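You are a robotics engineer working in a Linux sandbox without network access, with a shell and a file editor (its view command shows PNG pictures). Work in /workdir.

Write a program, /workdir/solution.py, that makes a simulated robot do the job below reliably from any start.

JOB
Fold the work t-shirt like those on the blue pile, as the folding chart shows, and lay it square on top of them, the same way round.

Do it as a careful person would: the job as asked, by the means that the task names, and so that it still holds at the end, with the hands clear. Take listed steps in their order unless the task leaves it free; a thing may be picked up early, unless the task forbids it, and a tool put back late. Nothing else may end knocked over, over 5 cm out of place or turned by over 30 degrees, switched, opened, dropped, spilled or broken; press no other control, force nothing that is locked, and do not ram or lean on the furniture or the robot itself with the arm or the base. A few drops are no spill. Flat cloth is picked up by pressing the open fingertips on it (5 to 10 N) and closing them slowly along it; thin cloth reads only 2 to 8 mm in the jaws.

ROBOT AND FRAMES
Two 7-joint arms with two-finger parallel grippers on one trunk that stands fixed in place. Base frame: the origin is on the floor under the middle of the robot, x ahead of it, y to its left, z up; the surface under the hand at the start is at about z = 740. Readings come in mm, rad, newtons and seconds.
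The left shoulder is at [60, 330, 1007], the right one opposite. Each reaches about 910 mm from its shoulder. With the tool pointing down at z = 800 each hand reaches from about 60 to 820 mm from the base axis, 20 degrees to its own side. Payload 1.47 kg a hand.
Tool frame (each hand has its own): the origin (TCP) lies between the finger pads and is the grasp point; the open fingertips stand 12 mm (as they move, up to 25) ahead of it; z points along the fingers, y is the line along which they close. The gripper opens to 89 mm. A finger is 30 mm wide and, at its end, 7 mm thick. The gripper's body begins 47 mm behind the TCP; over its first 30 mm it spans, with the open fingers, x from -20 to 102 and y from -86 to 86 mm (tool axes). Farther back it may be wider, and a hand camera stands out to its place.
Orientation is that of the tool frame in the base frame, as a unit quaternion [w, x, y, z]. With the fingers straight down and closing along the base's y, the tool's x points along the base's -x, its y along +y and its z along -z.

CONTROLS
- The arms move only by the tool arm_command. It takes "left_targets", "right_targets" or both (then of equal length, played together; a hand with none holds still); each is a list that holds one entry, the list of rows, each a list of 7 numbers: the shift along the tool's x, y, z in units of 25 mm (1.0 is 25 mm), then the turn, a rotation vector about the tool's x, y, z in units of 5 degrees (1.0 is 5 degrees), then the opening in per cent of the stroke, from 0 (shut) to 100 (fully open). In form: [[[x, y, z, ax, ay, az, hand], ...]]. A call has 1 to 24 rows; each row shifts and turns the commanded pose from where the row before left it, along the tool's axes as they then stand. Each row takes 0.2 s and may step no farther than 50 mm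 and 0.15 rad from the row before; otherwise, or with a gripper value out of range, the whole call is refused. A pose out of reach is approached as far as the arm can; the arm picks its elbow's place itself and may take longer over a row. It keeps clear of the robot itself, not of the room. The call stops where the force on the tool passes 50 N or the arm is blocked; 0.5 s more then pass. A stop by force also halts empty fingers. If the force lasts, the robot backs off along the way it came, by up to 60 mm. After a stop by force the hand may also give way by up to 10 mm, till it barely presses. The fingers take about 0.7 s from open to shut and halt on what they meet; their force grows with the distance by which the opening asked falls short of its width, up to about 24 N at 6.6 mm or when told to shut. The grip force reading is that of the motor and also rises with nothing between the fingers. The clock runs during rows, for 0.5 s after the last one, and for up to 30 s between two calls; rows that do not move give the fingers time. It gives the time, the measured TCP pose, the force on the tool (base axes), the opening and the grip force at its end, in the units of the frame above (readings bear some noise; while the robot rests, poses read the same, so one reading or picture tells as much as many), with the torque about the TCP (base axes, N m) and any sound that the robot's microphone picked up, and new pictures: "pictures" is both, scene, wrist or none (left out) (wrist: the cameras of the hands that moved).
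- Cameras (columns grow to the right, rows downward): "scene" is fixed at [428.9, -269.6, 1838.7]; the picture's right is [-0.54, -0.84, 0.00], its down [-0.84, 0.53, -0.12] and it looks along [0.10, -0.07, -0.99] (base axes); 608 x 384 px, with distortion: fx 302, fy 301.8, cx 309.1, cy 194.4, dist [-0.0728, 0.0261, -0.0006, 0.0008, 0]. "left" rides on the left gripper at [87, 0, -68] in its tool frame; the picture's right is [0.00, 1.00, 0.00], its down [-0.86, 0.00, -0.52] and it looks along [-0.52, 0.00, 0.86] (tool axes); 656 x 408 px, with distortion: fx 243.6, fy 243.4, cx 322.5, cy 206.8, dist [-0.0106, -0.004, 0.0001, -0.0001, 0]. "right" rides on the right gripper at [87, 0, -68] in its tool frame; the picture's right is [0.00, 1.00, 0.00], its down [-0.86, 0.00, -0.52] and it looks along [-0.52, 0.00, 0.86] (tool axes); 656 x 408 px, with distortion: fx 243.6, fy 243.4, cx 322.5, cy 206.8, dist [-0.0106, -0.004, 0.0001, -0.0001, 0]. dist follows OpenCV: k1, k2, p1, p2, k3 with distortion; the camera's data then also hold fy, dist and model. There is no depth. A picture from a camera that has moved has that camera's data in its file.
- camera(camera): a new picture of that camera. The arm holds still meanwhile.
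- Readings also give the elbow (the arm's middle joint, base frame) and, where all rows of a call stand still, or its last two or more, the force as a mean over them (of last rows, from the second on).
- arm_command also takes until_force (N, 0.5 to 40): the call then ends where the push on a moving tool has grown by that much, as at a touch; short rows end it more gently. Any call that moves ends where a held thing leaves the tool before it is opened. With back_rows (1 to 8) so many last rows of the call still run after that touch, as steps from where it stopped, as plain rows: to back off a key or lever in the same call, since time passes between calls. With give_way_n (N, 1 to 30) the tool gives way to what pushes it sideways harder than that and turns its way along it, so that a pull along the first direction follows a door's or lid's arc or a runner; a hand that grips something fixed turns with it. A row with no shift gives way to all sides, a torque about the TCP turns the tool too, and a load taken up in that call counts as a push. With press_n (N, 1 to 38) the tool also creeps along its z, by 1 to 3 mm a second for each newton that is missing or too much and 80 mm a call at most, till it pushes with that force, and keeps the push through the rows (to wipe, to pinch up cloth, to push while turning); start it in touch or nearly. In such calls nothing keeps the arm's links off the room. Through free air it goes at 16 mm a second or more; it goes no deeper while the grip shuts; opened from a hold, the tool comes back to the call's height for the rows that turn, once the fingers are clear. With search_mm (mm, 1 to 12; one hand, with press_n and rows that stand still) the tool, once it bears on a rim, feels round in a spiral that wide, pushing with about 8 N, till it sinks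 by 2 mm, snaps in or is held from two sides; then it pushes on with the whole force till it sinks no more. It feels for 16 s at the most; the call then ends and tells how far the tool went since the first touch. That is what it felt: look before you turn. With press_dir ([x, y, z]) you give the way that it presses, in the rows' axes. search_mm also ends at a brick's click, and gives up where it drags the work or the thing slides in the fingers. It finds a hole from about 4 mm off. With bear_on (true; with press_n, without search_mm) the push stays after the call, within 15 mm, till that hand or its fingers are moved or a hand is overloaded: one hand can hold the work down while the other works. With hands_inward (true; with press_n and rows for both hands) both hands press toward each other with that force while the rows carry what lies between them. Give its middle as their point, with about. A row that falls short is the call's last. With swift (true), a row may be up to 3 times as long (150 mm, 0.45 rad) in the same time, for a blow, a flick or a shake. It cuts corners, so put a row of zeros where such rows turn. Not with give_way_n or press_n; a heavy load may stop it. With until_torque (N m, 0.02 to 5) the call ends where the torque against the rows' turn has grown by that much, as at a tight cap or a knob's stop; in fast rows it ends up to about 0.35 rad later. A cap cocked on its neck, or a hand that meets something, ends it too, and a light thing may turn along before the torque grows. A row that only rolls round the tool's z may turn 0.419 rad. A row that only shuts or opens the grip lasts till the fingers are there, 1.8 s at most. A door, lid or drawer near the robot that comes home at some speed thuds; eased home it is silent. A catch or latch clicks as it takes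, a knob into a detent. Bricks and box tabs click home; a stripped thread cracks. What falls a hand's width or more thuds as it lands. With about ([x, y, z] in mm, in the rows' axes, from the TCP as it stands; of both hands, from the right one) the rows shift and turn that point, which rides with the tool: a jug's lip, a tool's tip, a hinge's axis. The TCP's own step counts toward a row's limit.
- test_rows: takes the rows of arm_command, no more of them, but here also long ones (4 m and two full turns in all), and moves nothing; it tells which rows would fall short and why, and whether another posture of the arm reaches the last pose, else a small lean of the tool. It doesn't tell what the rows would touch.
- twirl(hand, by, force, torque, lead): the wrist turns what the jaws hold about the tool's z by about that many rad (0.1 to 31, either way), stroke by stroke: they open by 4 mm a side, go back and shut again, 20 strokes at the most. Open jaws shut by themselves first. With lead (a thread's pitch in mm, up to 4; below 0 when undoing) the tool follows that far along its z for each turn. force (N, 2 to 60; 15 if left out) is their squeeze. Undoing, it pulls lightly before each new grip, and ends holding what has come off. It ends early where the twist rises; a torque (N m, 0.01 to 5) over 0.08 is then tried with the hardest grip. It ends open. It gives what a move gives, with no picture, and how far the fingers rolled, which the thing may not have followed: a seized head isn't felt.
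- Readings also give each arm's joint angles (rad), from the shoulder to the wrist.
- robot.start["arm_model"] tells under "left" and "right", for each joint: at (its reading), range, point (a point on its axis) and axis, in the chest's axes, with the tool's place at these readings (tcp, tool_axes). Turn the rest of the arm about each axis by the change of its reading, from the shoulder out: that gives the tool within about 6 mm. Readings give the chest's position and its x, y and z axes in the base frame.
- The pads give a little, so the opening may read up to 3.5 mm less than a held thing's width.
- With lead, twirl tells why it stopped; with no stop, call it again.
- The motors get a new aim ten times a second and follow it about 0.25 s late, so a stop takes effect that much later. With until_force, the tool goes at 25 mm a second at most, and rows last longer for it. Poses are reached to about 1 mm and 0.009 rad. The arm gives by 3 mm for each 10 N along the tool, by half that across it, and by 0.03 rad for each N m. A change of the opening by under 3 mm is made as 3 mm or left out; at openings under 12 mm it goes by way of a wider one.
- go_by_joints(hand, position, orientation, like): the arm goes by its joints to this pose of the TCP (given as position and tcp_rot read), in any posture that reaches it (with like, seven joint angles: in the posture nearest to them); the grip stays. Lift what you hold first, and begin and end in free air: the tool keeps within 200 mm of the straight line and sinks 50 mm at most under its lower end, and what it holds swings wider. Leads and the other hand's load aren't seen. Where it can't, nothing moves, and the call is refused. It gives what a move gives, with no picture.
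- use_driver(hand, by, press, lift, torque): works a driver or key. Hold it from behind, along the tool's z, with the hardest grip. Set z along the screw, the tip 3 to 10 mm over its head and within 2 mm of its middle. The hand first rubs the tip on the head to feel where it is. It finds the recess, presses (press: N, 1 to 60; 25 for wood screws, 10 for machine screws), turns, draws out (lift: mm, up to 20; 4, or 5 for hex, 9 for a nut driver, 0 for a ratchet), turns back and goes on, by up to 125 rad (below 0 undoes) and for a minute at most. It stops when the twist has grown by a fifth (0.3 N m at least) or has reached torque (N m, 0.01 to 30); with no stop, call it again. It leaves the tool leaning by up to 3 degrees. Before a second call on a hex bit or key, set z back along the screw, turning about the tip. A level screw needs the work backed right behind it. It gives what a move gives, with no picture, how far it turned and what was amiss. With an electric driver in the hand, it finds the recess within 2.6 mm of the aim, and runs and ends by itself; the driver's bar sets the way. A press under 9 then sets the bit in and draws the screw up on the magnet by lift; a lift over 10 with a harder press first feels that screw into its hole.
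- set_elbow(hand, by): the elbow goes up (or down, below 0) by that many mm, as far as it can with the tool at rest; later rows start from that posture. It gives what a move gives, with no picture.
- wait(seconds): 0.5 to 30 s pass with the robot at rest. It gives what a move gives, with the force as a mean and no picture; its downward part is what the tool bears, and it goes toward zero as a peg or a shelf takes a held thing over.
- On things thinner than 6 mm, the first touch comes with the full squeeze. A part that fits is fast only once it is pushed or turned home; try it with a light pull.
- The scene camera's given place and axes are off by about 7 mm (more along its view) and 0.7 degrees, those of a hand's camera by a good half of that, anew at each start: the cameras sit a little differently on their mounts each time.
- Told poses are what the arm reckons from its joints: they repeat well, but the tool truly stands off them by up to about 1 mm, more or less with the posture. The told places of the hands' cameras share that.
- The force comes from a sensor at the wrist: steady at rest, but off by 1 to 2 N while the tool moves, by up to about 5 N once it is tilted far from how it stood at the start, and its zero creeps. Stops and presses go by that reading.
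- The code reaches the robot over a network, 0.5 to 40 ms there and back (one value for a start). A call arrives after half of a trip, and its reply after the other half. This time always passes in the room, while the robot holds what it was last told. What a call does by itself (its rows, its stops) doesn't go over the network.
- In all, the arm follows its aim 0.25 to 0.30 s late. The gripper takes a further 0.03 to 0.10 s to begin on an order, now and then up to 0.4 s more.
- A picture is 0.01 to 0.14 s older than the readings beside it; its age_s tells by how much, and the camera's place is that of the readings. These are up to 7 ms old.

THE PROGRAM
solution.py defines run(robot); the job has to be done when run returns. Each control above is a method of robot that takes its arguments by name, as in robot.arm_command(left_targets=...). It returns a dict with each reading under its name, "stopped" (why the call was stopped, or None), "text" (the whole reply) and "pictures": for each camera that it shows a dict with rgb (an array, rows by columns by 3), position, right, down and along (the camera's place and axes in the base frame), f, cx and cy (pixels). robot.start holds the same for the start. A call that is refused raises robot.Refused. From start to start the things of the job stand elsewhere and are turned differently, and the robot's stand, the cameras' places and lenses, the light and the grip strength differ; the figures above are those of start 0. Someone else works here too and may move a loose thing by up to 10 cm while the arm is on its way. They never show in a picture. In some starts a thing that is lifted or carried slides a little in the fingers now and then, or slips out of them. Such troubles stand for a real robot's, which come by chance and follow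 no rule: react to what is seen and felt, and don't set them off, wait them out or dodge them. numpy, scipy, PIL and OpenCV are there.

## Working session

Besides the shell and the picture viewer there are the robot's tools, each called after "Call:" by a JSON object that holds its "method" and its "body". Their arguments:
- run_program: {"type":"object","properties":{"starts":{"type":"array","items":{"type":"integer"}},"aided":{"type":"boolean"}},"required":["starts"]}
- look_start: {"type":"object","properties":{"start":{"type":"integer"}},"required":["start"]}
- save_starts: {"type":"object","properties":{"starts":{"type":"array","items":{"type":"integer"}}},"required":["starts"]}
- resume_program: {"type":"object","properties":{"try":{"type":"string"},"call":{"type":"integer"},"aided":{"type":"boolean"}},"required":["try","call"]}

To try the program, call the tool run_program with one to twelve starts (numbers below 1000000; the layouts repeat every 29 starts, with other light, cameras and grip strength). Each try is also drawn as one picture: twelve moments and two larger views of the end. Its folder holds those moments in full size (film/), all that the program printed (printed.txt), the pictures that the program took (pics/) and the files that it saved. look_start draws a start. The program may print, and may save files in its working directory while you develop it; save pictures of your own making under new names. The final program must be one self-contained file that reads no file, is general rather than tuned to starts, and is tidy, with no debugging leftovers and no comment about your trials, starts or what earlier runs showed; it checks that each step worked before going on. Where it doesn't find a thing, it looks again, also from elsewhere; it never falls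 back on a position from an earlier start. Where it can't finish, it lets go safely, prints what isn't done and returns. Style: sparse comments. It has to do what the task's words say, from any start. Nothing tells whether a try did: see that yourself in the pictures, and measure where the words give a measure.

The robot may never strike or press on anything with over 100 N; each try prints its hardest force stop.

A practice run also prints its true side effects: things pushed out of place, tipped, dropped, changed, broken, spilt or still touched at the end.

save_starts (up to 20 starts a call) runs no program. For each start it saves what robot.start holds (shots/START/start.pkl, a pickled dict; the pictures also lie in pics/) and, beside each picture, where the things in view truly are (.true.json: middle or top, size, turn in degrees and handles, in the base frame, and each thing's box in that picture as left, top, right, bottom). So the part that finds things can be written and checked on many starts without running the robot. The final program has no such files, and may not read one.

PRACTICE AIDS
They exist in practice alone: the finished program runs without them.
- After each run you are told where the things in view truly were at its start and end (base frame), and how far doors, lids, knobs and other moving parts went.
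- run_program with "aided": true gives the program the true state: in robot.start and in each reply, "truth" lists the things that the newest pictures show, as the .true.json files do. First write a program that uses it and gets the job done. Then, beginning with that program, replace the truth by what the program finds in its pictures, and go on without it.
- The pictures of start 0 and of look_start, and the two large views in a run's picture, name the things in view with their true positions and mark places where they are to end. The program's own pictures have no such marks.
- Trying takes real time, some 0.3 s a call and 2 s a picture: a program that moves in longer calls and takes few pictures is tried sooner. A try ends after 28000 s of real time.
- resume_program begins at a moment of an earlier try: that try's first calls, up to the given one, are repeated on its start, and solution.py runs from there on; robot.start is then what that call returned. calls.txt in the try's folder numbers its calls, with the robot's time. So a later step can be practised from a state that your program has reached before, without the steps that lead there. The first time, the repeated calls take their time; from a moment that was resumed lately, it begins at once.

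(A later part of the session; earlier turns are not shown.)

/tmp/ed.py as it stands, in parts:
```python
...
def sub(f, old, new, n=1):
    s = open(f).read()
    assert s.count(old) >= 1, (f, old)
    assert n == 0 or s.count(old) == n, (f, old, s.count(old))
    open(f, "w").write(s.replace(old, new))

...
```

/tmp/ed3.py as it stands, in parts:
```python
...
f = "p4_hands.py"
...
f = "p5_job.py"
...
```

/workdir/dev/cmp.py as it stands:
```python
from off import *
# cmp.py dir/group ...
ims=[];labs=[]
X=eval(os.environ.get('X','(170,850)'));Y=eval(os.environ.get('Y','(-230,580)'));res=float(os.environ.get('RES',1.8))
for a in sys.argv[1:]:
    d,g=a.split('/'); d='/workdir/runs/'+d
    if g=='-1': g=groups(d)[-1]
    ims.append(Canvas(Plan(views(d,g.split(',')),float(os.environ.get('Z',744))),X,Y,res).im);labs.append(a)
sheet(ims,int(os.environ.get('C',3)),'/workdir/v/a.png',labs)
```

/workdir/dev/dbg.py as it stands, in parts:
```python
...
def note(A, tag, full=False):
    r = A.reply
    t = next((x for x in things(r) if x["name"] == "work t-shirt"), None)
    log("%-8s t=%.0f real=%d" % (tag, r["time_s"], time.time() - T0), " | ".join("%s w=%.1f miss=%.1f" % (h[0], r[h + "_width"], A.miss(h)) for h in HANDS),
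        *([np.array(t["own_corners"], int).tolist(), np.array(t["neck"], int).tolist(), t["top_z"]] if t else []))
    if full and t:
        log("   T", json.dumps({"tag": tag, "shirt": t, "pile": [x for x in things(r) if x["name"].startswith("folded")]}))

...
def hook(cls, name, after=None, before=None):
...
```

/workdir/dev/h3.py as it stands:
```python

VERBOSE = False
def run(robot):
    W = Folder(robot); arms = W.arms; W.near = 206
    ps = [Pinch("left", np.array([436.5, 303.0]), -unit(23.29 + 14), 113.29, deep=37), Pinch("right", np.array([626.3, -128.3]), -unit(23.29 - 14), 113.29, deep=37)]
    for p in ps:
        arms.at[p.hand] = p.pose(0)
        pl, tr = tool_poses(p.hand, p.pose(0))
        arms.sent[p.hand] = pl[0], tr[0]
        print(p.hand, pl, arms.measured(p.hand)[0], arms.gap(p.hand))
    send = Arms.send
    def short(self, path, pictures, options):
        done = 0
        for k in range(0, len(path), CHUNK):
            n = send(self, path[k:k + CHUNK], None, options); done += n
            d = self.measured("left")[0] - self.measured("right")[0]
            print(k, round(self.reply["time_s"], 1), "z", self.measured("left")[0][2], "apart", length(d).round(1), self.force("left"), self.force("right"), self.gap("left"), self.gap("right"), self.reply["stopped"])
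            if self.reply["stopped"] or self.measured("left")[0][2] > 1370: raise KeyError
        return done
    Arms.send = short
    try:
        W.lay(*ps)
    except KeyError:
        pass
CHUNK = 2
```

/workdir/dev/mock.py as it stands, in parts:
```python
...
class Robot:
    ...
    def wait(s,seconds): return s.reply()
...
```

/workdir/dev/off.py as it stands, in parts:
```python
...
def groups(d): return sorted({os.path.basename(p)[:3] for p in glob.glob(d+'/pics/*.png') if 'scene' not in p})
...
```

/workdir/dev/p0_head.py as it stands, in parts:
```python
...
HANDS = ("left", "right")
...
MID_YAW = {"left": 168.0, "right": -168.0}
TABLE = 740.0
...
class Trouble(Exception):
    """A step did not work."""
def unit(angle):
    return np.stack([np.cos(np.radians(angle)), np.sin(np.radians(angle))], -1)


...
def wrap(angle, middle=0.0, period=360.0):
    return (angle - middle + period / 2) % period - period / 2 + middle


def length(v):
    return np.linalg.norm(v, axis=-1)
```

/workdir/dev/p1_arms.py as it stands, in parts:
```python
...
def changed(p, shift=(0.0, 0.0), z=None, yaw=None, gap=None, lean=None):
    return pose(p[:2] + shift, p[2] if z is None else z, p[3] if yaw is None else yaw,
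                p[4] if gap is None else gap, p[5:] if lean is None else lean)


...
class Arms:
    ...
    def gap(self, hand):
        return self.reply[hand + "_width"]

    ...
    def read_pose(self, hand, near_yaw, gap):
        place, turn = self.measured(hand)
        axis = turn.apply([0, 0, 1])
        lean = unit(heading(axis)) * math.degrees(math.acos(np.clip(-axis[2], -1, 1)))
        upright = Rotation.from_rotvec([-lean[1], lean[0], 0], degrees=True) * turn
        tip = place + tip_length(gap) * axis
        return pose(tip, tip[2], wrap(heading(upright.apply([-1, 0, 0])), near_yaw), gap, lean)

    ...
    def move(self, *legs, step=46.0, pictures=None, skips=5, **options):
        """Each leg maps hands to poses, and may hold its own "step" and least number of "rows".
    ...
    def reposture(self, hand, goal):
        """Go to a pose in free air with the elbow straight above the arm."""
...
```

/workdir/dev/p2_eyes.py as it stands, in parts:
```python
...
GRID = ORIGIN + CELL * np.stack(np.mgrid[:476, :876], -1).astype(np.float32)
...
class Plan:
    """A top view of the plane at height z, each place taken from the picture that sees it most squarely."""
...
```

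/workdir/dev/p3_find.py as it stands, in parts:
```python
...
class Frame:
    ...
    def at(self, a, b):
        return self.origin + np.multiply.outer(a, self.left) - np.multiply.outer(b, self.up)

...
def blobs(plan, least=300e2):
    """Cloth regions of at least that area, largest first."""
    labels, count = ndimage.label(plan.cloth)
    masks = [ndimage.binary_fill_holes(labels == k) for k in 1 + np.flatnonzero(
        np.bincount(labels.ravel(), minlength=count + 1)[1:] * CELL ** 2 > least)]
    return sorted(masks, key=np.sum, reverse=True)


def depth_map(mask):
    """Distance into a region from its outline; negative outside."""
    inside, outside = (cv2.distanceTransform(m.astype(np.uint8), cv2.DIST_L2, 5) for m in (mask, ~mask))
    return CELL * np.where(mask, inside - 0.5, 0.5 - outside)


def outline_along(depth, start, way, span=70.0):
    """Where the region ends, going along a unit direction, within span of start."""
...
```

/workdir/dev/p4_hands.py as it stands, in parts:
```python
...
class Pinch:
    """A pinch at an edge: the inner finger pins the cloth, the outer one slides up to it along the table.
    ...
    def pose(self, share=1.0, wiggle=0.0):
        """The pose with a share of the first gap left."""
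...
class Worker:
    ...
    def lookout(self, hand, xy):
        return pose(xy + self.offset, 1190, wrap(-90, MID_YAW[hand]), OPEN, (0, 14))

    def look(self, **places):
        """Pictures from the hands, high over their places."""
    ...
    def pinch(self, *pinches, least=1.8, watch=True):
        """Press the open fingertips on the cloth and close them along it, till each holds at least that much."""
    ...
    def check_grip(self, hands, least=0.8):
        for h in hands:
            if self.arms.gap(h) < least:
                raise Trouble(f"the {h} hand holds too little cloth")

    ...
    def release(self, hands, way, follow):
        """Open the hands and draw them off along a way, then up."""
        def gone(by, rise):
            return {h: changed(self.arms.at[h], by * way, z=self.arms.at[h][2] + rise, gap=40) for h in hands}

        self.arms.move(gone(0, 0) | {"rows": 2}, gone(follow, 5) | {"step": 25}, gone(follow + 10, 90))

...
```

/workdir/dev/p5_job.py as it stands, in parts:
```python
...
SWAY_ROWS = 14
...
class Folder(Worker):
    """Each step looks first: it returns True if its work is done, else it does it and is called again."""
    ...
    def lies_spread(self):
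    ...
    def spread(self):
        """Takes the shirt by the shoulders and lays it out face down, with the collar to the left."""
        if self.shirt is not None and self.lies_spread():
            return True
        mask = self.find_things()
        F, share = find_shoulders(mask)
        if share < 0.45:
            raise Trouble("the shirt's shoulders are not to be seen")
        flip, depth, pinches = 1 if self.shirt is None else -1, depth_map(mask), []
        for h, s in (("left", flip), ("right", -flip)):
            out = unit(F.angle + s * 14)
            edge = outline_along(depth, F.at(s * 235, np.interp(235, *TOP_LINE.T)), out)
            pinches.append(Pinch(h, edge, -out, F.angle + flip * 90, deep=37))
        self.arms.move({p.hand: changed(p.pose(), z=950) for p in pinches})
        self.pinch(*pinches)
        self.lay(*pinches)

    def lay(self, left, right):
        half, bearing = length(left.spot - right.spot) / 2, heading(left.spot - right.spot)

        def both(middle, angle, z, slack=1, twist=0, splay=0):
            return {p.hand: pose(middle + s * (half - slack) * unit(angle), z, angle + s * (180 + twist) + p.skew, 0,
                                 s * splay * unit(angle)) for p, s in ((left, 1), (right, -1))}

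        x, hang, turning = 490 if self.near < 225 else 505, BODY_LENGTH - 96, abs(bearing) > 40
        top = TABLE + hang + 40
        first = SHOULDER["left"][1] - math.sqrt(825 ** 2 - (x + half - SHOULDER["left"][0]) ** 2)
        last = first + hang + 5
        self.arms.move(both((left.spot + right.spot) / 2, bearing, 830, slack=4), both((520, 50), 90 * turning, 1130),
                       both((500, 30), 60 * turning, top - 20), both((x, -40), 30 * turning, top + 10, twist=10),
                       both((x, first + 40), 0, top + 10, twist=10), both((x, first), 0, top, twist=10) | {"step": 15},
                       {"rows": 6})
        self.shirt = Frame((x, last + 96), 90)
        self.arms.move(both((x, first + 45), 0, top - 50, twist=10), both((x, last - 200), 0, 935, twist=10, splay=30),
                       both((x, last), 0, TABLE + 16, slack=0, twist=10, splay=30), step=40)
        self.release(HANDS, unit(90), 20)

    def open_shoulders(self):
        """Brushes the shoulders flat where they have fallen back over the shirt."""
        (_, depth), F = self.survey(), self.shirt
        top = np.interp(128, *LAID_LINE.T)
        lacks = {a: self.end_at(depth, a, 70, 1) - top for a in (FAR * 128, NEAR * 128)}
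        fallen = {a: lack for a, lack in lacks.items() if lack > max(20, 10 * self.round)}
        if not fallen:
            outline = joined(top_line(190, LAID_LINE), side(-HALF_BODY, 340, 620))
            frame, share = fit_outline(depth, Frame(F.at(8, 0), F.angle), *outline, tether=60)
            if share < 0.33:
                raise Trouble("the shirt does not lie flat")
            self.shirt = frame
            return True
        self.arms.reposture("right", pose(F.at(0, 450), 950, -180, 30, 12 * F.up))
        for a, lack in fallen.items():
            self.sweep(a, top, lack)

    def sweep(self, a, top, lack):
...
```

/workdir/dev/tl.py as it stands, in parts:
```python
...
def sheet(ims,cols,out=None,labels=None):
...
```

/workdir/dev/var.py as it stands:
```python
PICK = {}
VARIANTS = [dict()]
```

Call:
{"method": "resume_program", "body": {"try": "067_start1244", "call": 9}}

```text
start 1244: the program ran to its end; ended at 35 s after 10 calls; force stops 0; side effects: ws tee is still touched; picture: runs/068_start1244/film.png
truly, at the start (base frame, mm): work t-shirt middle [445.0, 27.0, 751.0], its own corners (two of the hem, then the upper outer ends) [[596.0, 52.0, 766.0], [341.0, 128.0, 790.0], [582.0, -256.0, 741.0], [304.0, 319.0, 741.0]], the middle of its top edge [615.0, 125.0, 742.0], 47% lying open; folded work t-shirt middle [422.0, -459.0, 789.0], turned -88.0 degrees; folded work t-shirt middle [437.0, -455.0, 769.0], turned -87.0 degrees; folded work t-shirt middle [431.0, -453.0, 749.0], turned -90.0 degrees
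truly, at the end (base frame, mm): work t-shirt middle [495.0, -18.0, 1115.0], its own corners (two of the hem, then the upper outer ends) [[668.0, 124.0, 765.0], [294.0, -109.0, 773.0], [270.0, -140.0, 1270.0], [632.0, 181.0, 1281.0]], the middle of its top edge [508.0, -41.0, 1253.0], 13% lying open
left [[408.08784839 281.36357628 762.43263825]] [412.4 282.  766.6] 3.7
right [[ 591.05587348 -134.06513102  762.43263825]] [ 595.5 -133.4  766.9] 4.3
0 25.3 z 853.9 apart 445.6 [-0.4 -0.5  0.2] [-0.2  0.3 -0.6] 3.7 4.3 None
2 26.4 z 940.3 apart 440.4 [ 0.  -0.3 -0.2] [-0.3  0.3 -0.3] 3.7 4.3 None
4 27.4 z 1025.6 apart 439.3 [-0.2 -0.6 -0.3] [ 0.3 -0.2 -0.8] 3.7 4.3 None
6 28.6 z 1111.2 apart 446.1 [-0.6 -0.3 -0.3] [ 0.1 -0.4  0. ] 3.7 4.3 None
8 29.6 z 1192.8 apart 442.9 [-0.2  0.1 -0.5] [ 0.   0.2 -1.1] 3.7 4.3 None
10 30.5 z 1255.0 apart 435.1 [-0.2 -0.4 -0.5] [ 0.2 -0.2 -1.2] 3.7 4.3 None
12 31.8 z 1308.0 apart 438.2 [-0.4 -0.2 -0.7] [ 0.1 -0.2 -0.8] 3.7 4.3 None
14 33.0 z 1360.3 apart 451.3 [-0.7 -0.6 -1.1] [ 0.  -0.5 -0.2] 3.7 4.3 None
16 34.2 z 1367.9 apart 436.2 [-0.8 -0.7 -1.6] [ 0.3 -0.1 -0.6] 3.7 4.3 None
18 35.4 z 1376.7 apart 434.9 [-0.7 -0.4 -1.8] [ 0.3  0.3 -0.7] 3.7 4.3 None
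```

```bash
cd /workdir/dev; sed -i 's/^CHUNK = 2$/CHUNK = 24/' h3.py; ./mk.sh p0_head.py p1_arms.py p2_eyes.py p3_find.py p4_hands.py p5_job.py dbg.py var.py h3.py
```

```text
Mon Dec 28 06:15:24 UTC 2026
```

Call:
{"method": "resume_program", "body": {"try": "067_start1244", "call": 9}}

```text
start 1244: the program ran to its end; ended at 30 s after 1 calls; force stops 0; side effects: ws tee is still touched; picture: runs/069_start1244/film.png
truly, at the start (base frame, mm): work t-shirt middle [445.0, 27.0, 751.0], its own corners (two of the hem, then the upper outer ends) [[596.0, 52.0, 766.0], [341.0, 128.0, 790.0], [582.0, -256.0, 741.0], [304.0, 319.0, 741.0]], the middle of its top edge [615.0, 125.0, 742.0], 47% lying open; folded work t-shirt middle [422.0, -459.0, 789.0], turned -88.0 degrees; folded work t-shirt middle [437.0, -455.0, 769.0], turned -87.0 degrees; folded work t-shirt middle [431.0, -453.0, 749.0], turned -90.0 degrees
truly, at the end (base frame, mm): work t-shirt middle [497.0, -84.0, 1125.0], its own corners (two of the hem, then the upper outer ends) [[710.0, -22.0, 772.0], [273.0, -109.0, 779.0], [249.0, -105.0, 1281.0], [691.0, 42.0, 1288.0]], the middle of its top edge [502.0, -114.0, 1266.0], 12% lying open
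left [[408.08784839 281.36357628 762.43263825]] [412.4 282.  766.6] 3.7
right [[ 591.05587348 -134.06513102  762.43263825]] [ 595.5 -133.4  766.9] 4.3
0 29.6 z 1380.9 apart 438.2 [-1.6 -0.6 -1.7] [ 0.  -0.6 -0.6] 3.7 4.3 None
```

```bash
cd /workdir/dev; X="(250,780)" Y="(-330,450)" RES=1.1 C=2 python3 cmp.py 067_start1244/025,026 040_start1142/026,027 067_start1244/005,006 040_start1142/005,006; grep -h "T {" ../runs/040_start1142/log.txt | head -2; ls ../runs/041_start1142/pics
```

```text
017_scene.json
017_scene.png
018_left.json
018_left.png
019_right.json
019_right.png
```

View /workdir/v/a.png

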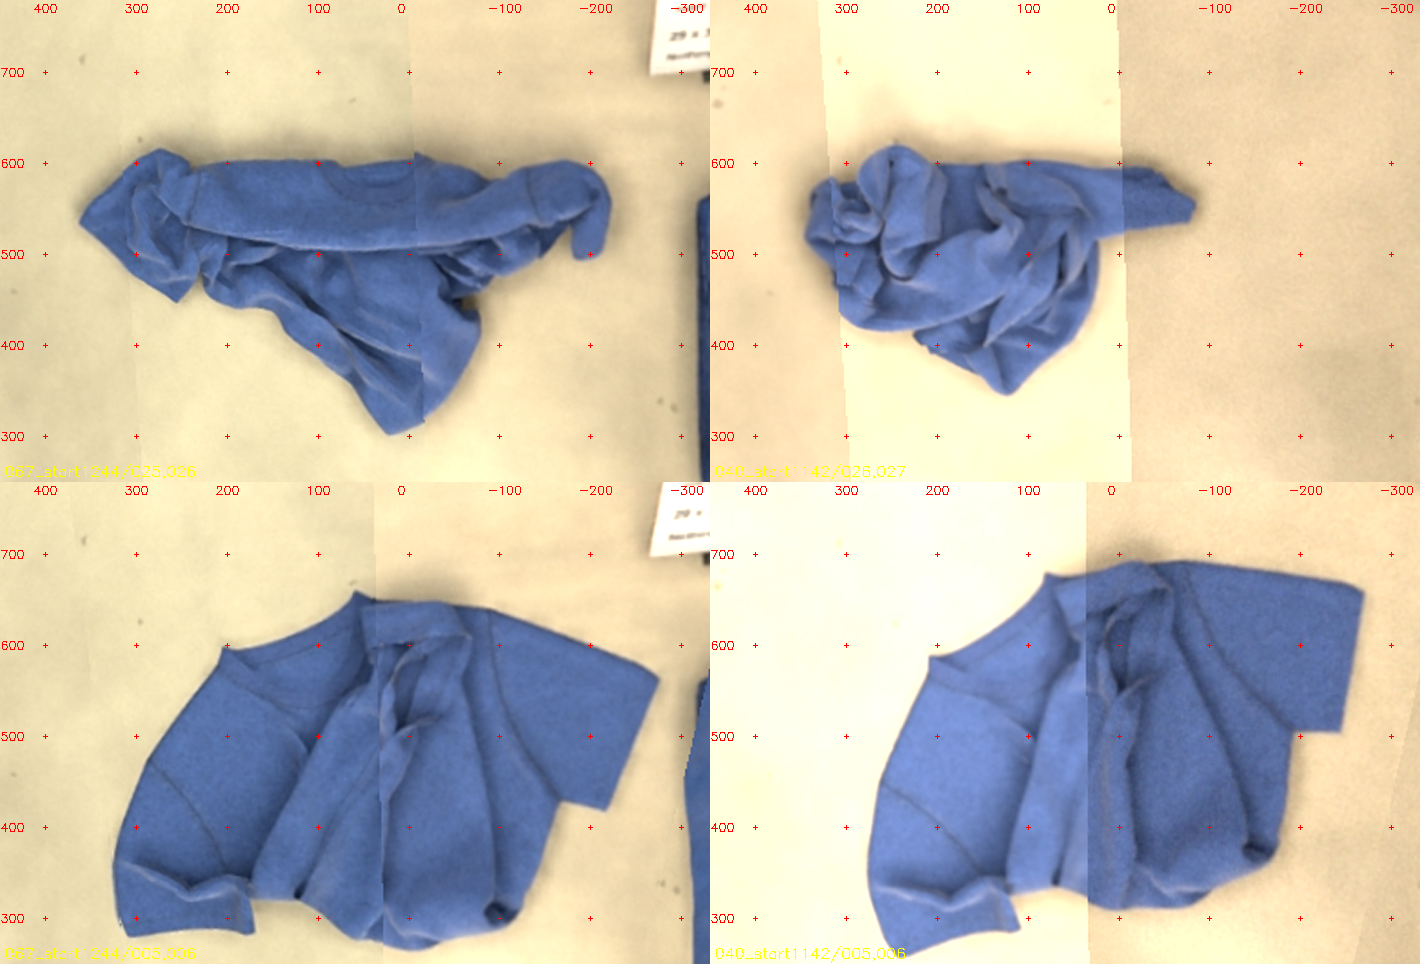

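```bash
cd /workdir/dev; cp p5_job.py old/p5_job_067b.py; python3 - <<'E'
exec(open("/tmp/ed.py").read().split("# ---- arms")[0])
sub("p5_job.py", """        self.pinch(*pinches)
        self.lay(*pinches)

""", """        self.pinch(*pinches)
        for _ in range(2):
            try:
                return self.lay(*pinches)
            except Trouble:
                kept = [p for p in pinches if self.arms.gap(p.hand) > 0.8]
                if len(kept) != 1:
                    raise
                print("A shoulder has slipped out of the fingers; taking it again.")
                pinches = self.regain(*kept)
        self.lay(*pinches)

    def regain(self, kept):
        \"\"\"Takes the other shoulder again while one is still held; gives both pinches.

        Hung from one shoulder, the shirt ends in the opposite corner of the hem. Laid down by that diagonal,
        it shows the other shoulder on its outline.
        \"\"\"
        arms, (hand, free), s = self.arms, sorted(HANDS, key=lambda h: h != kept.hand), 1 - 2 * HANDS.index(kept.hand)
        yaw, middle = wrap(-90, MID_YAW[hand]), 90

        def cloth_below(xy):
            regions = blobs(Plan(self.look(**{free: xy})), 100e2)
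            if not regions:
                raise Trouble("the shirt is not to be seen")
            return min(regions, key=lambda m: length(GRID[m] - xy).min())

        arms.move({free: self.lookout(free, (500, middle - s * 480)), hand: changed(arms.at[hand], z=1300)})
        arms.move({hand: pose((460, middle - s * 60), TABLE + 740, yaw, 0)}, {"rows": SWAY_ROWS},
                  {hand: pose((480, middle + s * 360), 1130, yaw, 0), "step": 30})
        trail = GRID[cloth_below((500, middle - s * 70 - 55))]
        tip = trail[s * trail[:, 1] < (s * trail[:, 1]).min() + 8].mean(0)
        corner = Pinch(free, tip, s * unit(90), 0, deep=40)
        arms.reposture(free, changed(corner.pose(), z=900))
        self.pinch(corner, watch=False)

        def both(x, z, half):
            return {hand: pose((x, middle + s * half), z, yaw, 0), free: pose((x, middle - s * half), z, corner.yaw, 0)}

        first, last = self.near + 490, self.near + 60
        arms.move({free: changed(arms.at[free], z=850)}, both(first - 100, 1200, 280))
        arms.move(both(first - 100, 1200, 370), until_force=3, skips=0)
        half = abs(arms.at[hand][1] - arms.at[free][1]) / 2 - 4
        arms.move(both(first, 1170, half), {"rows": SWAY_ROWS}, both(first - 30, 1090, half),
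                  both(last, TABLE + 16, half), step=30)
        self.check_grip(HANDS)
        self.release([free], -s * unit(90), 20)
        kept.spot, across = arms.at[hand][:2], -s * 37
        out = unit(across + s * 76)
        edge = outline_along(depth_map(cloth_below(kept.spot + (300, -s * 280 - 55))), kept.spot + 463 * unit(across),
                             out, 110)
        shoulder = Pinch(free, edge, -out, 90 + s * 53, deep=37)
        arms.reposture(free, changed(shoulder.pose(), z=900))
        self.pinch(shoulder)
        return (kept, shoulder)[::s]

""")
E
cat > h4.py <<'E'

VERBOSE = False
hook(Arms, "move", after=lambda A, r, *a, **k: note(A, "mv"))
def run(robot):
    W = Folder(robot); arms = W.arms; W.near = 206
    kept = Pinch("left", np.array([436.5, 303.0]), -unit(23.29 + 14), 113.29, deep=37)
    for h in HANDS:
        arms.at[h] = arms.read_pose(h, wrap(-90, MID_YAW[h]), 0)
    try:
        ps = W.regain(kept)
        W.lay(*ps)
        print(W.lies_spread())
    except Trouble:
        import traceback; print(traceback.format_exc()[-600:])
    print(open("log.txt").read())
E
./mk.sh p0_head.py p1_arms.py p2_eyes.py p3_find.py p4_hands.py p5_job.py dbg.py var.py h4.py
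```

```text
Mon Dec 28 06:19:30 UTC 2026
```

Call:
{"method": "resume_program", "body": {"try": "067_start1244", "call": 10, "aided": true}}

```text
start 1244: the program ran to its end; ended at 76 s after 18 calls; force stops 0; side effects: none; picture: runs/070_start1244/film.png
truly, at the start (base frame, mm): work t-shirt middle [445.0, 27.0, 751.0], its own corners (two of the hem, then the upper outer ends) [[596.0, 52.0, 766.0], [341.0, 128.0, 790.0], [582.0, -256.0, 741.0], [304.0, 319.0, 741.0]], the middle of its top edge [615.0, 125.0, 742.0], 47% lying open; folded work t-shirt middle [422.0, -459.0, 789.0], turned -88.0 degrees; folded work t-shirt middle [437.0, -455.0, 769.0], turned -87.0 degrees; folded work t-shirt middle [431.0, -453.0, 749.0], turned -90.0 degrees
truly, at the end (base frame, mm): work t-shirt middle [501.0, -184.0, 760.0], its own corners (two of the hem, then the upper outer ends) [[367.0, 21.0, 742.0], [467.0, -147.0, 751.0], [227.0, -293.0, 758.0], [716.0, 1.0, 751.0]], the middle of its top edge [545.0, -308.0, 785.0], 33% lying open
] [580, 44, 756] 812.0
swivel after {'right': 24}
pinch [([557.0, -190.0], 0)]
mv       t=45 real=100 l w=0.9 miss=1.7 | r w=45.3 miss=0.5 [[357, 35, 742], [426, 110, 744], [513, -211, 771], [559, 350, 752]] [580, 44, 756] 812.0
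mv       t=46 real=108 l w=0.9 miss=1.6 | r w=46.5 miss=6.2 [[357, 35, 742], [426, 110, 744], [518, -212, 766], [559, 350, 752]] [580, 44, 756] 811.0
   bal right 10.0 [290.  60.  80.] False 737.6 3.4 [-0.  0.] False
mv       t=47 real=116 l w=0.9 miss=1.6 | r w=45.9 miss=5.0 [[357, 35, 742], [426, 110, 744], [518, -212, 766], [559, 350, 752]] [580, 44, 756] 811.0
   bal right 7.5 [220.  80.  40.] False 736.8 4.8 [-0.  0.] False
mv       t=48 real=122 l w=0.9 miss=1.6 | r w=45.9 miss=4.7 [[357, 35, 742], [426, 110, 744], [518, -212, 766], [559, 350, 752]] [580, 44, 756] 811.0
   bal right 6.8 [220.  40.  30.] False 735.9 6.2 [-0.  0.] False
mv       t=49 real=127 l w=0.9 miss=1.6 | r w=45.6 miss=4.5 [[357, 35, 742], [426, 110, 744], [518, -213, 766], [559, 350, 752]] [580, 44, 756] 811.0
   bal right 6.8 [130.  50.  30.] False 735.0 7.6 [-0.  0.] False
mv       t=50 real=134 l w=0.9 miss=1.6 | r w=45.6 miss=4.9 [[357, 35, 742], [426, 110, 744], [518, -213, 766], [559, 350, 752]] [580, 44, 756] 811.0
mv       t=52 real=150 l w=0.9 miss=1.6 | r w=4.0 miss=10.0 [[357, 35, 742], [426, 110, 744], [523, -212, 765], [559, 350, 752]] [581, 44, 756] 811.0
grip     t=52 real=150 l w=0.9 miss=1.6 | r w=4.0 miss=10.0 [[357, 35, 742], [426, 110, 744], [523, -212, 765], [559, 350, 752]] [581, 44, 756] 811.0
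mv       t=56 real=170 l w=0.9 miss=0.9 | r w=4.0 miss=1.5 [[367, 22, 742], [455, -74, 746], [560, -211, 1216], [692, 95, 750]] [639, -202, 914] 1230.0
mv       t=60 real=189 l w=0.9 miss=1.0 | r w=3.7 miss=1.0 [[367, 22, 742], [468, -133, 750], [561, -301, 1217], [713, 11, 750]] [644, -287, 912] 1229.0
mv       t=70 real=243 l w=0.9 miss=1.0 | r w=4.0 miss=1.0 [[367, 21, 742], [467, -147, 751], [243, -300, 779], [716, 1, 751]] [543, -308, 785] 814.0
grip     t=70 real=243 l w=0.9 miss=1.0 | r w=4.0 miss=1.0 [[367, 21, 742], [467, -147, 751], [243, -300, 779], [716, 1, 751]] [543, -308, 785] 814.0
mv       t=71 real=255 l w=0.9 miss=1.3 | r w=39.7 miss=0.3 [[367, 21, 742], [467, -147, 751], [227, -293, 758], [716, 1, 751]] [545, -308, 785] 814.0
swivel {'right': 17}
mv       t=76 real=261 l w=0.9 miss=1.3 | r w=88.7 miss=2.3 [[367, 21, 742], [467, -147, 751], [227, -293, 758], [716, 1, 751]] [545, -308, 785] 814.0
swivel after {'right': 11}
```

```bash
cd /workdir/dev; head -8 ../runs/070_start1244/log.txt | cut -c1-220; cat > ../solution.py <<'E'
def run(robot):
    print(robot.start["text"][:1200])
    for k in range(2):
        r = robot.wait(seconds=0.5)
        print(r["left_width"], r["right_width"], r["left_wrist_force"], r["right_wrist_force"], r["left_grip_force"], r["right_grip_force"])
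E
```

```text
mv       t=29 real=82 l w=0.9 miss=0.9 | r w=88.3 miss=0.9 [[357, 35, 742], [426, 110, 744], [512, -210, 772], [559, 350, 752]] [580, 44, 756] 812.0
mv       t=38 real=90 l w=0.9 miss=1.7 | r w=88.3 miss=0.5 [[357, 35, 742], [426, 110, 744], [512, -210, 772], [559, 350, 752]] [580, 44, 756] 812.0
swivel {'right': 2}
mv       t=41 real=94 l w=0.9 miss=1.7 | r w=88.3 miss=0.7 [[357, 35, 742], [426, 110, 744], [512, -210, 772], [559, 350, 752]] [580, 44, 756] 812.0
swivel after {'right': 24}
pinch [([557.0, -190.0], 0)]
mv       t=45 real=100 l w=0.9 miss=1.7 | r w=45.3 miss=0.5 [[357, 35, 742], [426, 110, 744], [513, -211, 771], [559, 350, 752]] [580, 44, 756] 812.0
mv       t=46 real=108 l w=0.9 miss=1.6 | r w=46.5 miss=6.2 [[357, 35, 742], [426, 110, 744], [518, -212, 766], [559, 350, 752]] [580, 44, 756] 811.0
```

Call:
{"method": "resume_program", "body": {"try": "067_start1244", "call": 10, "aided": true}}

```text
start 1244: the program ran to its end; ended at 30 s after 2 calls; force stops 0; side effects: none; picture: runs/071_start1244/film.png
truly, at the start (base frame, mm): work t-shirt middle [445.0, 27.0, 751.0], its own corners (two of the hem, then the upper outer ends) [[596.0, 52.0, 766.0], [341.0, 128.0, 790.0], [582.0, -256.0, 741.0], [304.0, 319.0, 741.0]], the middle of its top edge [615.0, 125.0, 742.0], 47% lying open; folded work t-shirt middle [422.0, -459.0, 789.0], turned -88.0 degrees; folded work t-shirt middle [437.0, -455.0, 769.0], turned -87.0 degrees; folded work t-shirt middle [431.0, -453.0, 749.0], turned -90.0 degrees
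truly, at the end (base frame, mm): work t-shirt middle [511.0, 38.0, 761.0], its own corners (two of the hem, then the upper outer ends) [[357.0, 35.0, 742.0], [426.0, 110.0, 744.0], [512.0, -210.0, 772.0], [559.0, 350.0, 752.0]], the middle of its top edge [580.0, 44.0, 756.0], 29% lying open
time_s: 27.6
left_position: [559.3, 252.7, 1249.9]
left_tcp_rot: [0.039, 0.785, 0.617, 0.037]
left_wrist_force: [-0.2, 0.1, -0.5]
left_ft_torque: [-0.01, -0.04, -0.01]
left_width: 0.9
left_grip_force: 0.0
left_joint angles: [0.286, 0.237, -0.182, 0.927, 0.047, 1.871, 1.459]
left_elbow: [176.8, 306.0, 1280.1]
right_position: [458.9, -171.3, 1249.7]
right_tcp_rot: [0.0, 0.785, 0.619, 0.003]
right_wrist_force: [0.3, -0.4, 0.2]
right_ft_torque: [0.05, 0.04, 0.0]
right_width: 0.0
right_grip_force: 17.1
right_joint angles: [-0.003, 0.035, 0.4, 1.162, -0.014, 1.943, -0.946]
right_elbow: [119.0, -309.9, 1298.0]
left joints allow a turn about the tool's z of: [4.538, -1.571]
right joints allow a turn about the tool's z of: [4.014, -2.094]
chest position: [0.1, -0.1, 1007.0]
chest axes: [[1.0, -0.0001, -0.0001], [0.0001, 1.0, 0.0], [0.0001, 0.0, 1.0]]
stopped in row 13 (right hand): the held thing left the tool; the commanded pose is now the measured one
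0.9 0.0 [-0.3, -0.1, 0.1] [0.2, -0.3, 0.1] 0.0 17.1
0.9 0.0 [-0.1, -0.1, -0.1] [0.2, -0.4, -0.3] 0.0 16.3
```

```bash
cd /workdir/dev; sed -n 8,13p ../runs/040_start1142/calls.txt; sed -i 's/^VERBOSE = False/VERBOSE = False/' h4.py; ./mk.sh p0_head.py p1_arms.py p2_eyes.py p3_find.py p4_hands.py p5_job.py dbg.py var.py h4.py
```

```text
8 22.3 s arm_command
9 23.2 s arm_command
10 25.4 s arm_command
11 28.6 s arm_command
12 44.2 s arm_command
13 45.9 s arm_command
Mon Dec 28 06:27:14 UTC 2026
```

Call:
{"method": "resume_program", "body": {"try": "040_start1142", "call": 11, "aided": true}}

```text
start 1142: the program ran to its end; ended at 107 s after 27 calls; force stops 0; side effects: none; picture: runs/072_start1142/film.png
truly, at the start (base frame, mm): work t-shirt middle [479.0, 3.0, 751.0], its own corners (two of the hem, then the upper outer ends) [[621.0, 60.0, 766.0], [356.0, 80.0, 790.0], [673.0, -244.0, 741.0], [279.0, 259.0, 741.0]], the middle of its top edge [624.0, 135.0, 742.0], 47% lying open; folded work t-shirt middle [489.0, -524.0, 789.0], turned -95.0 degrees; folded work t-shirt middle [506.0, -530.0, 769.0], turned -94.0 degrees
truly, at the end (base frame, mm): work t-shirt middle [466.0, 217.0, 750.0], its own corners (two of the hem, then the upper outer ends) [[502.0, -6.0, 741.0], [285.0, -149.0, 742.0], [266.0, 367.0, 745.0], [662.0, 343.0, 774.0]], the middle of its top edge [481.0, 375.0, 760.0], 61% lying open
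59, -15, 825], [578, 454, 1104]] [533, 284, 1040] 1223.0
mv       t=70 real=296 l w=3.3 miss=2.4 | r w=5.2 miss=2.2 [[613, -26, 746], [284, -273, 744], [615, -20, 742], [355, 458, 742]] [403, 256, 742] 780.0
grip     t=70 real=296 l w=3.3 miss=2.4 | r w=5.2 miss=2.2 [[613, -26, 746], [284, -273, 744], [615, -20, 742], [355, 458, 742]] [403, 256, 742] 780.0
mv       t=72 real=307 l w=3.3 miss=2.3 | r w=40.0 miss=2.0 [[610, -22, 746], [282, -284, 745], [614, -20, 742], [354, 460, 741]] [402, 257, 742] 778.0
swivel {'right': 17}
mv       t=77 real=339 l w=3.3 miss=2.4 | r w=87.0 miss=1.6 [[610, -22, 746], [282, -284, 745], [614, -20, 742], [354, 460, 741]] [402, 257, 742] 778.0
swivel after {'right': 15}
pinch [([542.0, 87.0], 0)]
mv       t=80 real=357 l w=3.3 miss=2.4 | r w=44.8 miss=1.1 [[610, -22, 746], [282, -284, 745], [614, -20, 742], [354, 460, 741]] [402, 257, 742] 778.0
mv       t=82 real=364 l w=3.3 miss=2.4 | r w=44.8 miss=2.6 [[610, -21, 746], [282, -284, 745], [614, -20, 742], [354, 460, 741]] [402, 257, 742] 778.0
   bal right 4.8 [-110.   90.  -10.] False 736.0 3.4 [ 0. -0.] False
mv       t=82 real=369 l w=3.3 miss=2.3 | r w=45.1 miss=3.5 [[610, -21, 746], [282, -284, 745], [614, -20, 742], [354, 460, 741]] [402, 257, 742] 778.0
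   bal right 5.4 [ 20. -20. -10.] True 735.4 3.4 [ 0. -0.] False
mv       t=85 real=383 l w=3.3 miss=2.4 | r w=3.7 miss=7.1 [[609, -21, 746], [282, -284, 745], [614, -20, 742], [354, 460, 741]] [402, 257, 742] 778.0
grip     t=85 real=383 l w=3.3 miss=2.4 | r w=3.7 miss=7.1 [[609, -21, 746], [282, -284, 745], [614, -20, 742], [354, 460, 741]] [402, 257, 742] 778.0
mv       t=95 real=456 l w=3.0 miss=1.8 | r w=3.7 miss=1.5 [[505, -143, 865], [284, -152, 771], [229, -116, 1271], [687, -214, 1297]] [490, -211, 1296] 1379.0
mv       t=101 real=499 l w=3.3 miss=3.3 | r w=3.7 miss=2.2 [[502, -6, 741], [285, -149, 742], [266, 370, 742], [679, 328, 752]] [492, 346, 762] 812.0
mv       t=103 real=515 l w=40.0 miss=1.2 | r w=39.6 miss=1.5 [[502, -6, 741], [285, -149, 742], [266, 367, 745], [662, 344, 774]] [481, 375, 760] 786.0
swivel {'left': 28, 'right': 23}
mv       t=107 real=523 l w=88.4 miss=1.1 | r w=88.8 miss=2.9 [[502, -6, 741], [285, -149, 742], [266, 367, 745], [662, 343, 774]] [481, 375, 760] 786.0
swivel after {'left': 40, 'right': 21}
rest     t=107 real=523 l w=88.4 miss=1.1 | r w=88.8 miss=2.9 [[502, -6, 741], [285, -149, 742], [266, 367, 745], [662, 343, 774]] [481, 375, 760] 786.0
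refit [482. 536.] 91.3 0.47
```

```bash
cd /workdir/dev; python3 - <<'E'
import os,subprocess
from off import *
d='/workdir/runs/072_start1142'; G=groups(d); print(G)
subprocess.run('X="(170,820)" Y="(-350,580)" RES=1.5 C=2 python3 cmp.py '+' '.join('072_start1142/'+g for g in G[-4:]),shell=True)
E
head -12 ../runs/072_start1142/log.txt | cut -c1-200
```

```text
['021', '040', '043', '055']
mv       t=31 real=84 l w=3.3 miss=0.5 | r w=88.8 miss=0.3 [[447, 141, 742], [385, 256, 741], [543, 156, 745], [515, 328, 1204]] [587, 221, 1084] 1313.0
mv       t=40 real=134 l w=3.3 miss=1.6 | r w=88.8 miss=0.1 [[370, 200, 742], [530, 12, 741], [465, 179, 755], [444, 487, 1036]] [436, 334, 928] 1144.0
swivel {'right': 30}
mv       t=42 real=148 l w=3.3 miss=0.8 | r w=88.8 miss=1.2 [[370, 200, 742], [530, 12, 741], [465, 179, 755], [443, 484, 1035]] [437, 335, 927] 1143.0
swivel after {'right': 10}
pinch [([515.0, 16.0], 0)]
mv       t=48 real=178 l w=3.3 miss=0.8 | r w=45.1 miss=0.7 [[370, 200, 742], [530, 12, 741], [465, 179, 755], [443, 483, 1035]] [437, 335, 926] 1143.0
mv       t=49 real=186 l w=3.3 miss=1.0 | r w=45.9 miss=5.3 [[370, 200, 742], [532, 13, 740], [465, 179, 755], [443, 483, 1035]] [436, 335, 927] 1143.0
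   bal right 7.7 [150. -40.  30.] False 736.9 3.4 [-0.  0.] False
mv       t=50 real=191 l w=3.3 miss=1.0 | r w=45.5 miss=4.9 [[370, 200, 742], [532, 13, 740], [465, 179, 755], [443, 483, 1035]] [436, 335, 927] 1143.0
   bal right 6.6 [120.  20.  30.] False 735.9 4.8 [-0.  0.] False
mv       t=51 real=195 l w=3.3 miss=1.0 | r w=45.5 miss=4.8 [[370, 200, 742], [532, 13, 740], [465, 179, 755], [443, 483, 1036]] [436, 335, 926] 1143.0
```

View /workdir/v/a.png

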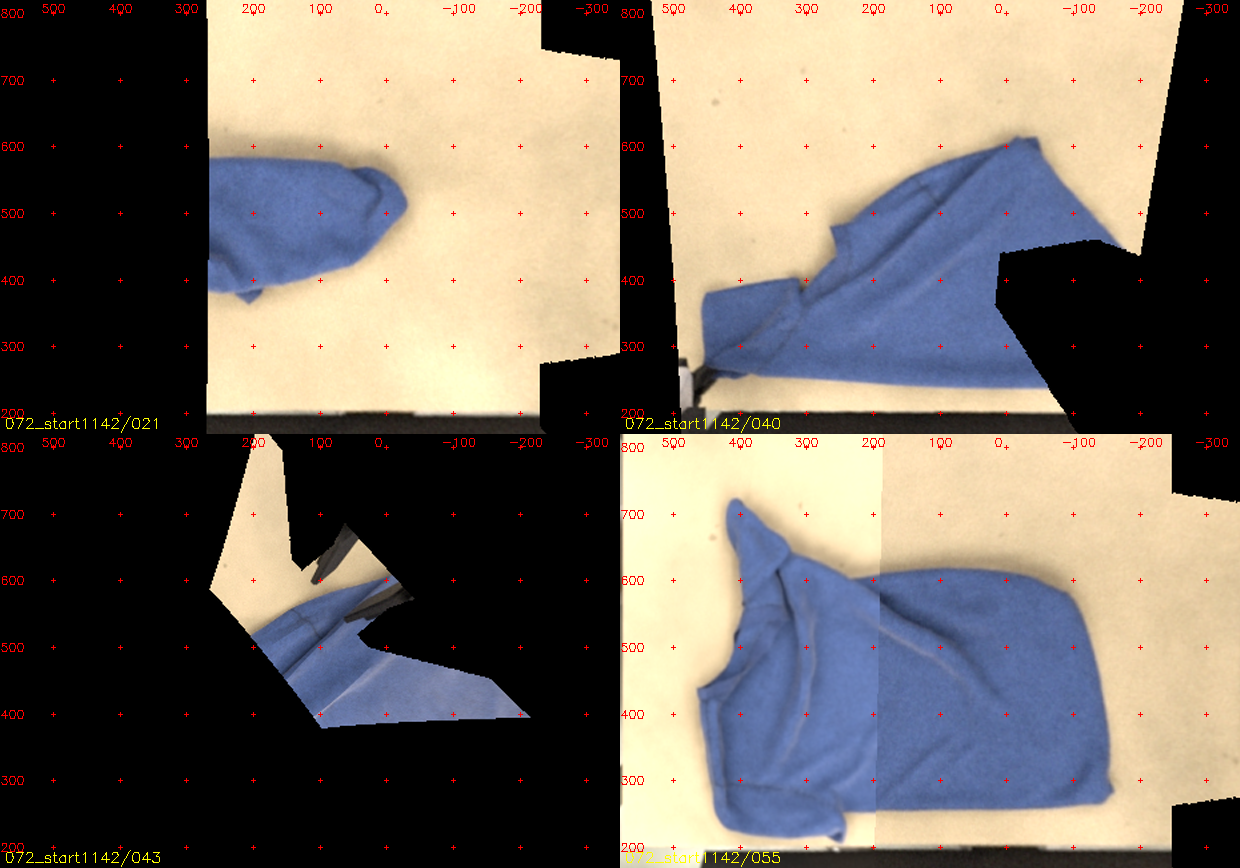

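```bash
cd /workdir/dev; ls ../runs/072_start1142/film; sed -n 13,22p ../runs/072_start1142/log.txt | cut -c1-200; python3 - <<'E'
import cv2,glob
from tl import sheet
fs=sorted(glob.glob('/workdir/runs/072_start1142/film/*.png'))[-8:]
ims=[cv2.resize(cv2.imread(f)[40:384,40:440],(600,516),interpolation=cv2.INTER_CUBIC) for f in fs]
ims=[cv2.convertScaleAbs(i,alpha=1.5) for i in ims]
sheet(ims[:6],3,'/workdir/v/a.png',[f[-12:] for f in fs][:6])
E
```

```text
00_0s.png
01_19s.png
02_25s.png
03_36s.png
04_48s.png
05_53s.png
06_67s.png
07_72s.png
08_85s.png
09_95s.png
10_101s.png
11_107s.png
   bal right 6.6 [ 80. -20. -30.] True 735.6 4.8 [-0.  0.] False
mv       t=53 real=209 l w=3.3 miss=1.2 | r w=6.7 miss=9.1 [[370, 200, 742], [533, 19, 740], [465, 179, 755], [443, 483, 1036]] [436, 335, 927] 1143.0
grip     t=53 real=209 l w=3.3 miss=1.2 | r w=6.7 miss=9.1 [[370, 200, 742], [533, 19, 740], [465, 179, 755], [443, 483, 1036]] [436, 335, 927] 1143.0
mv       t=57 real=231 l w=3.3 miss=1.4 | r w=5.2 miss=3.0 [[614, -53, 792], [613, -200, 1186], [554, -17, 771], [556, 412, 1106]] [534, 235, 1012] 1222.0
  ! t=61.2 stopped in row 2 (right hand): the force on the tool changed by as much as was asked; the commanded pose now lies on the row's line, as far along as the tool got
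mv       t=61 real=249 l w=3.3 miss=0.0 | r w=5.2 miss=0.0 [[592, -20, 851], [615, -272, 1186], [559, -15, 825], [578, 454, 1104]] [533, 284, 1040] 1223.0
mv       t=70 real=296 l w=3.3 miss=2.4 | r w=5.2 miss=2.2 [[613, -26, 746], [284, -273, 744], [615, -20, 742], [355, 458, 742]] [403, 256, 742] 780.0
grip     t=70 real=296 l w=3.3 miss=2.4 | r w=5.2 miss=2.2 [[613, -26, 746], [284, -273, 744], [615, -20, 742], [355, 458, 742]] [403, 256, 742] 780.0
mv       t=72 real=307 l w=3.3 miss=2.3 | r w=40.0 miss=2.0 [[610, -22, 746], [282, -284, 745], [614, -20, 742], [354, 460, 741]] [402, 257, 742] 778.0
swivel {'right': 17}
```

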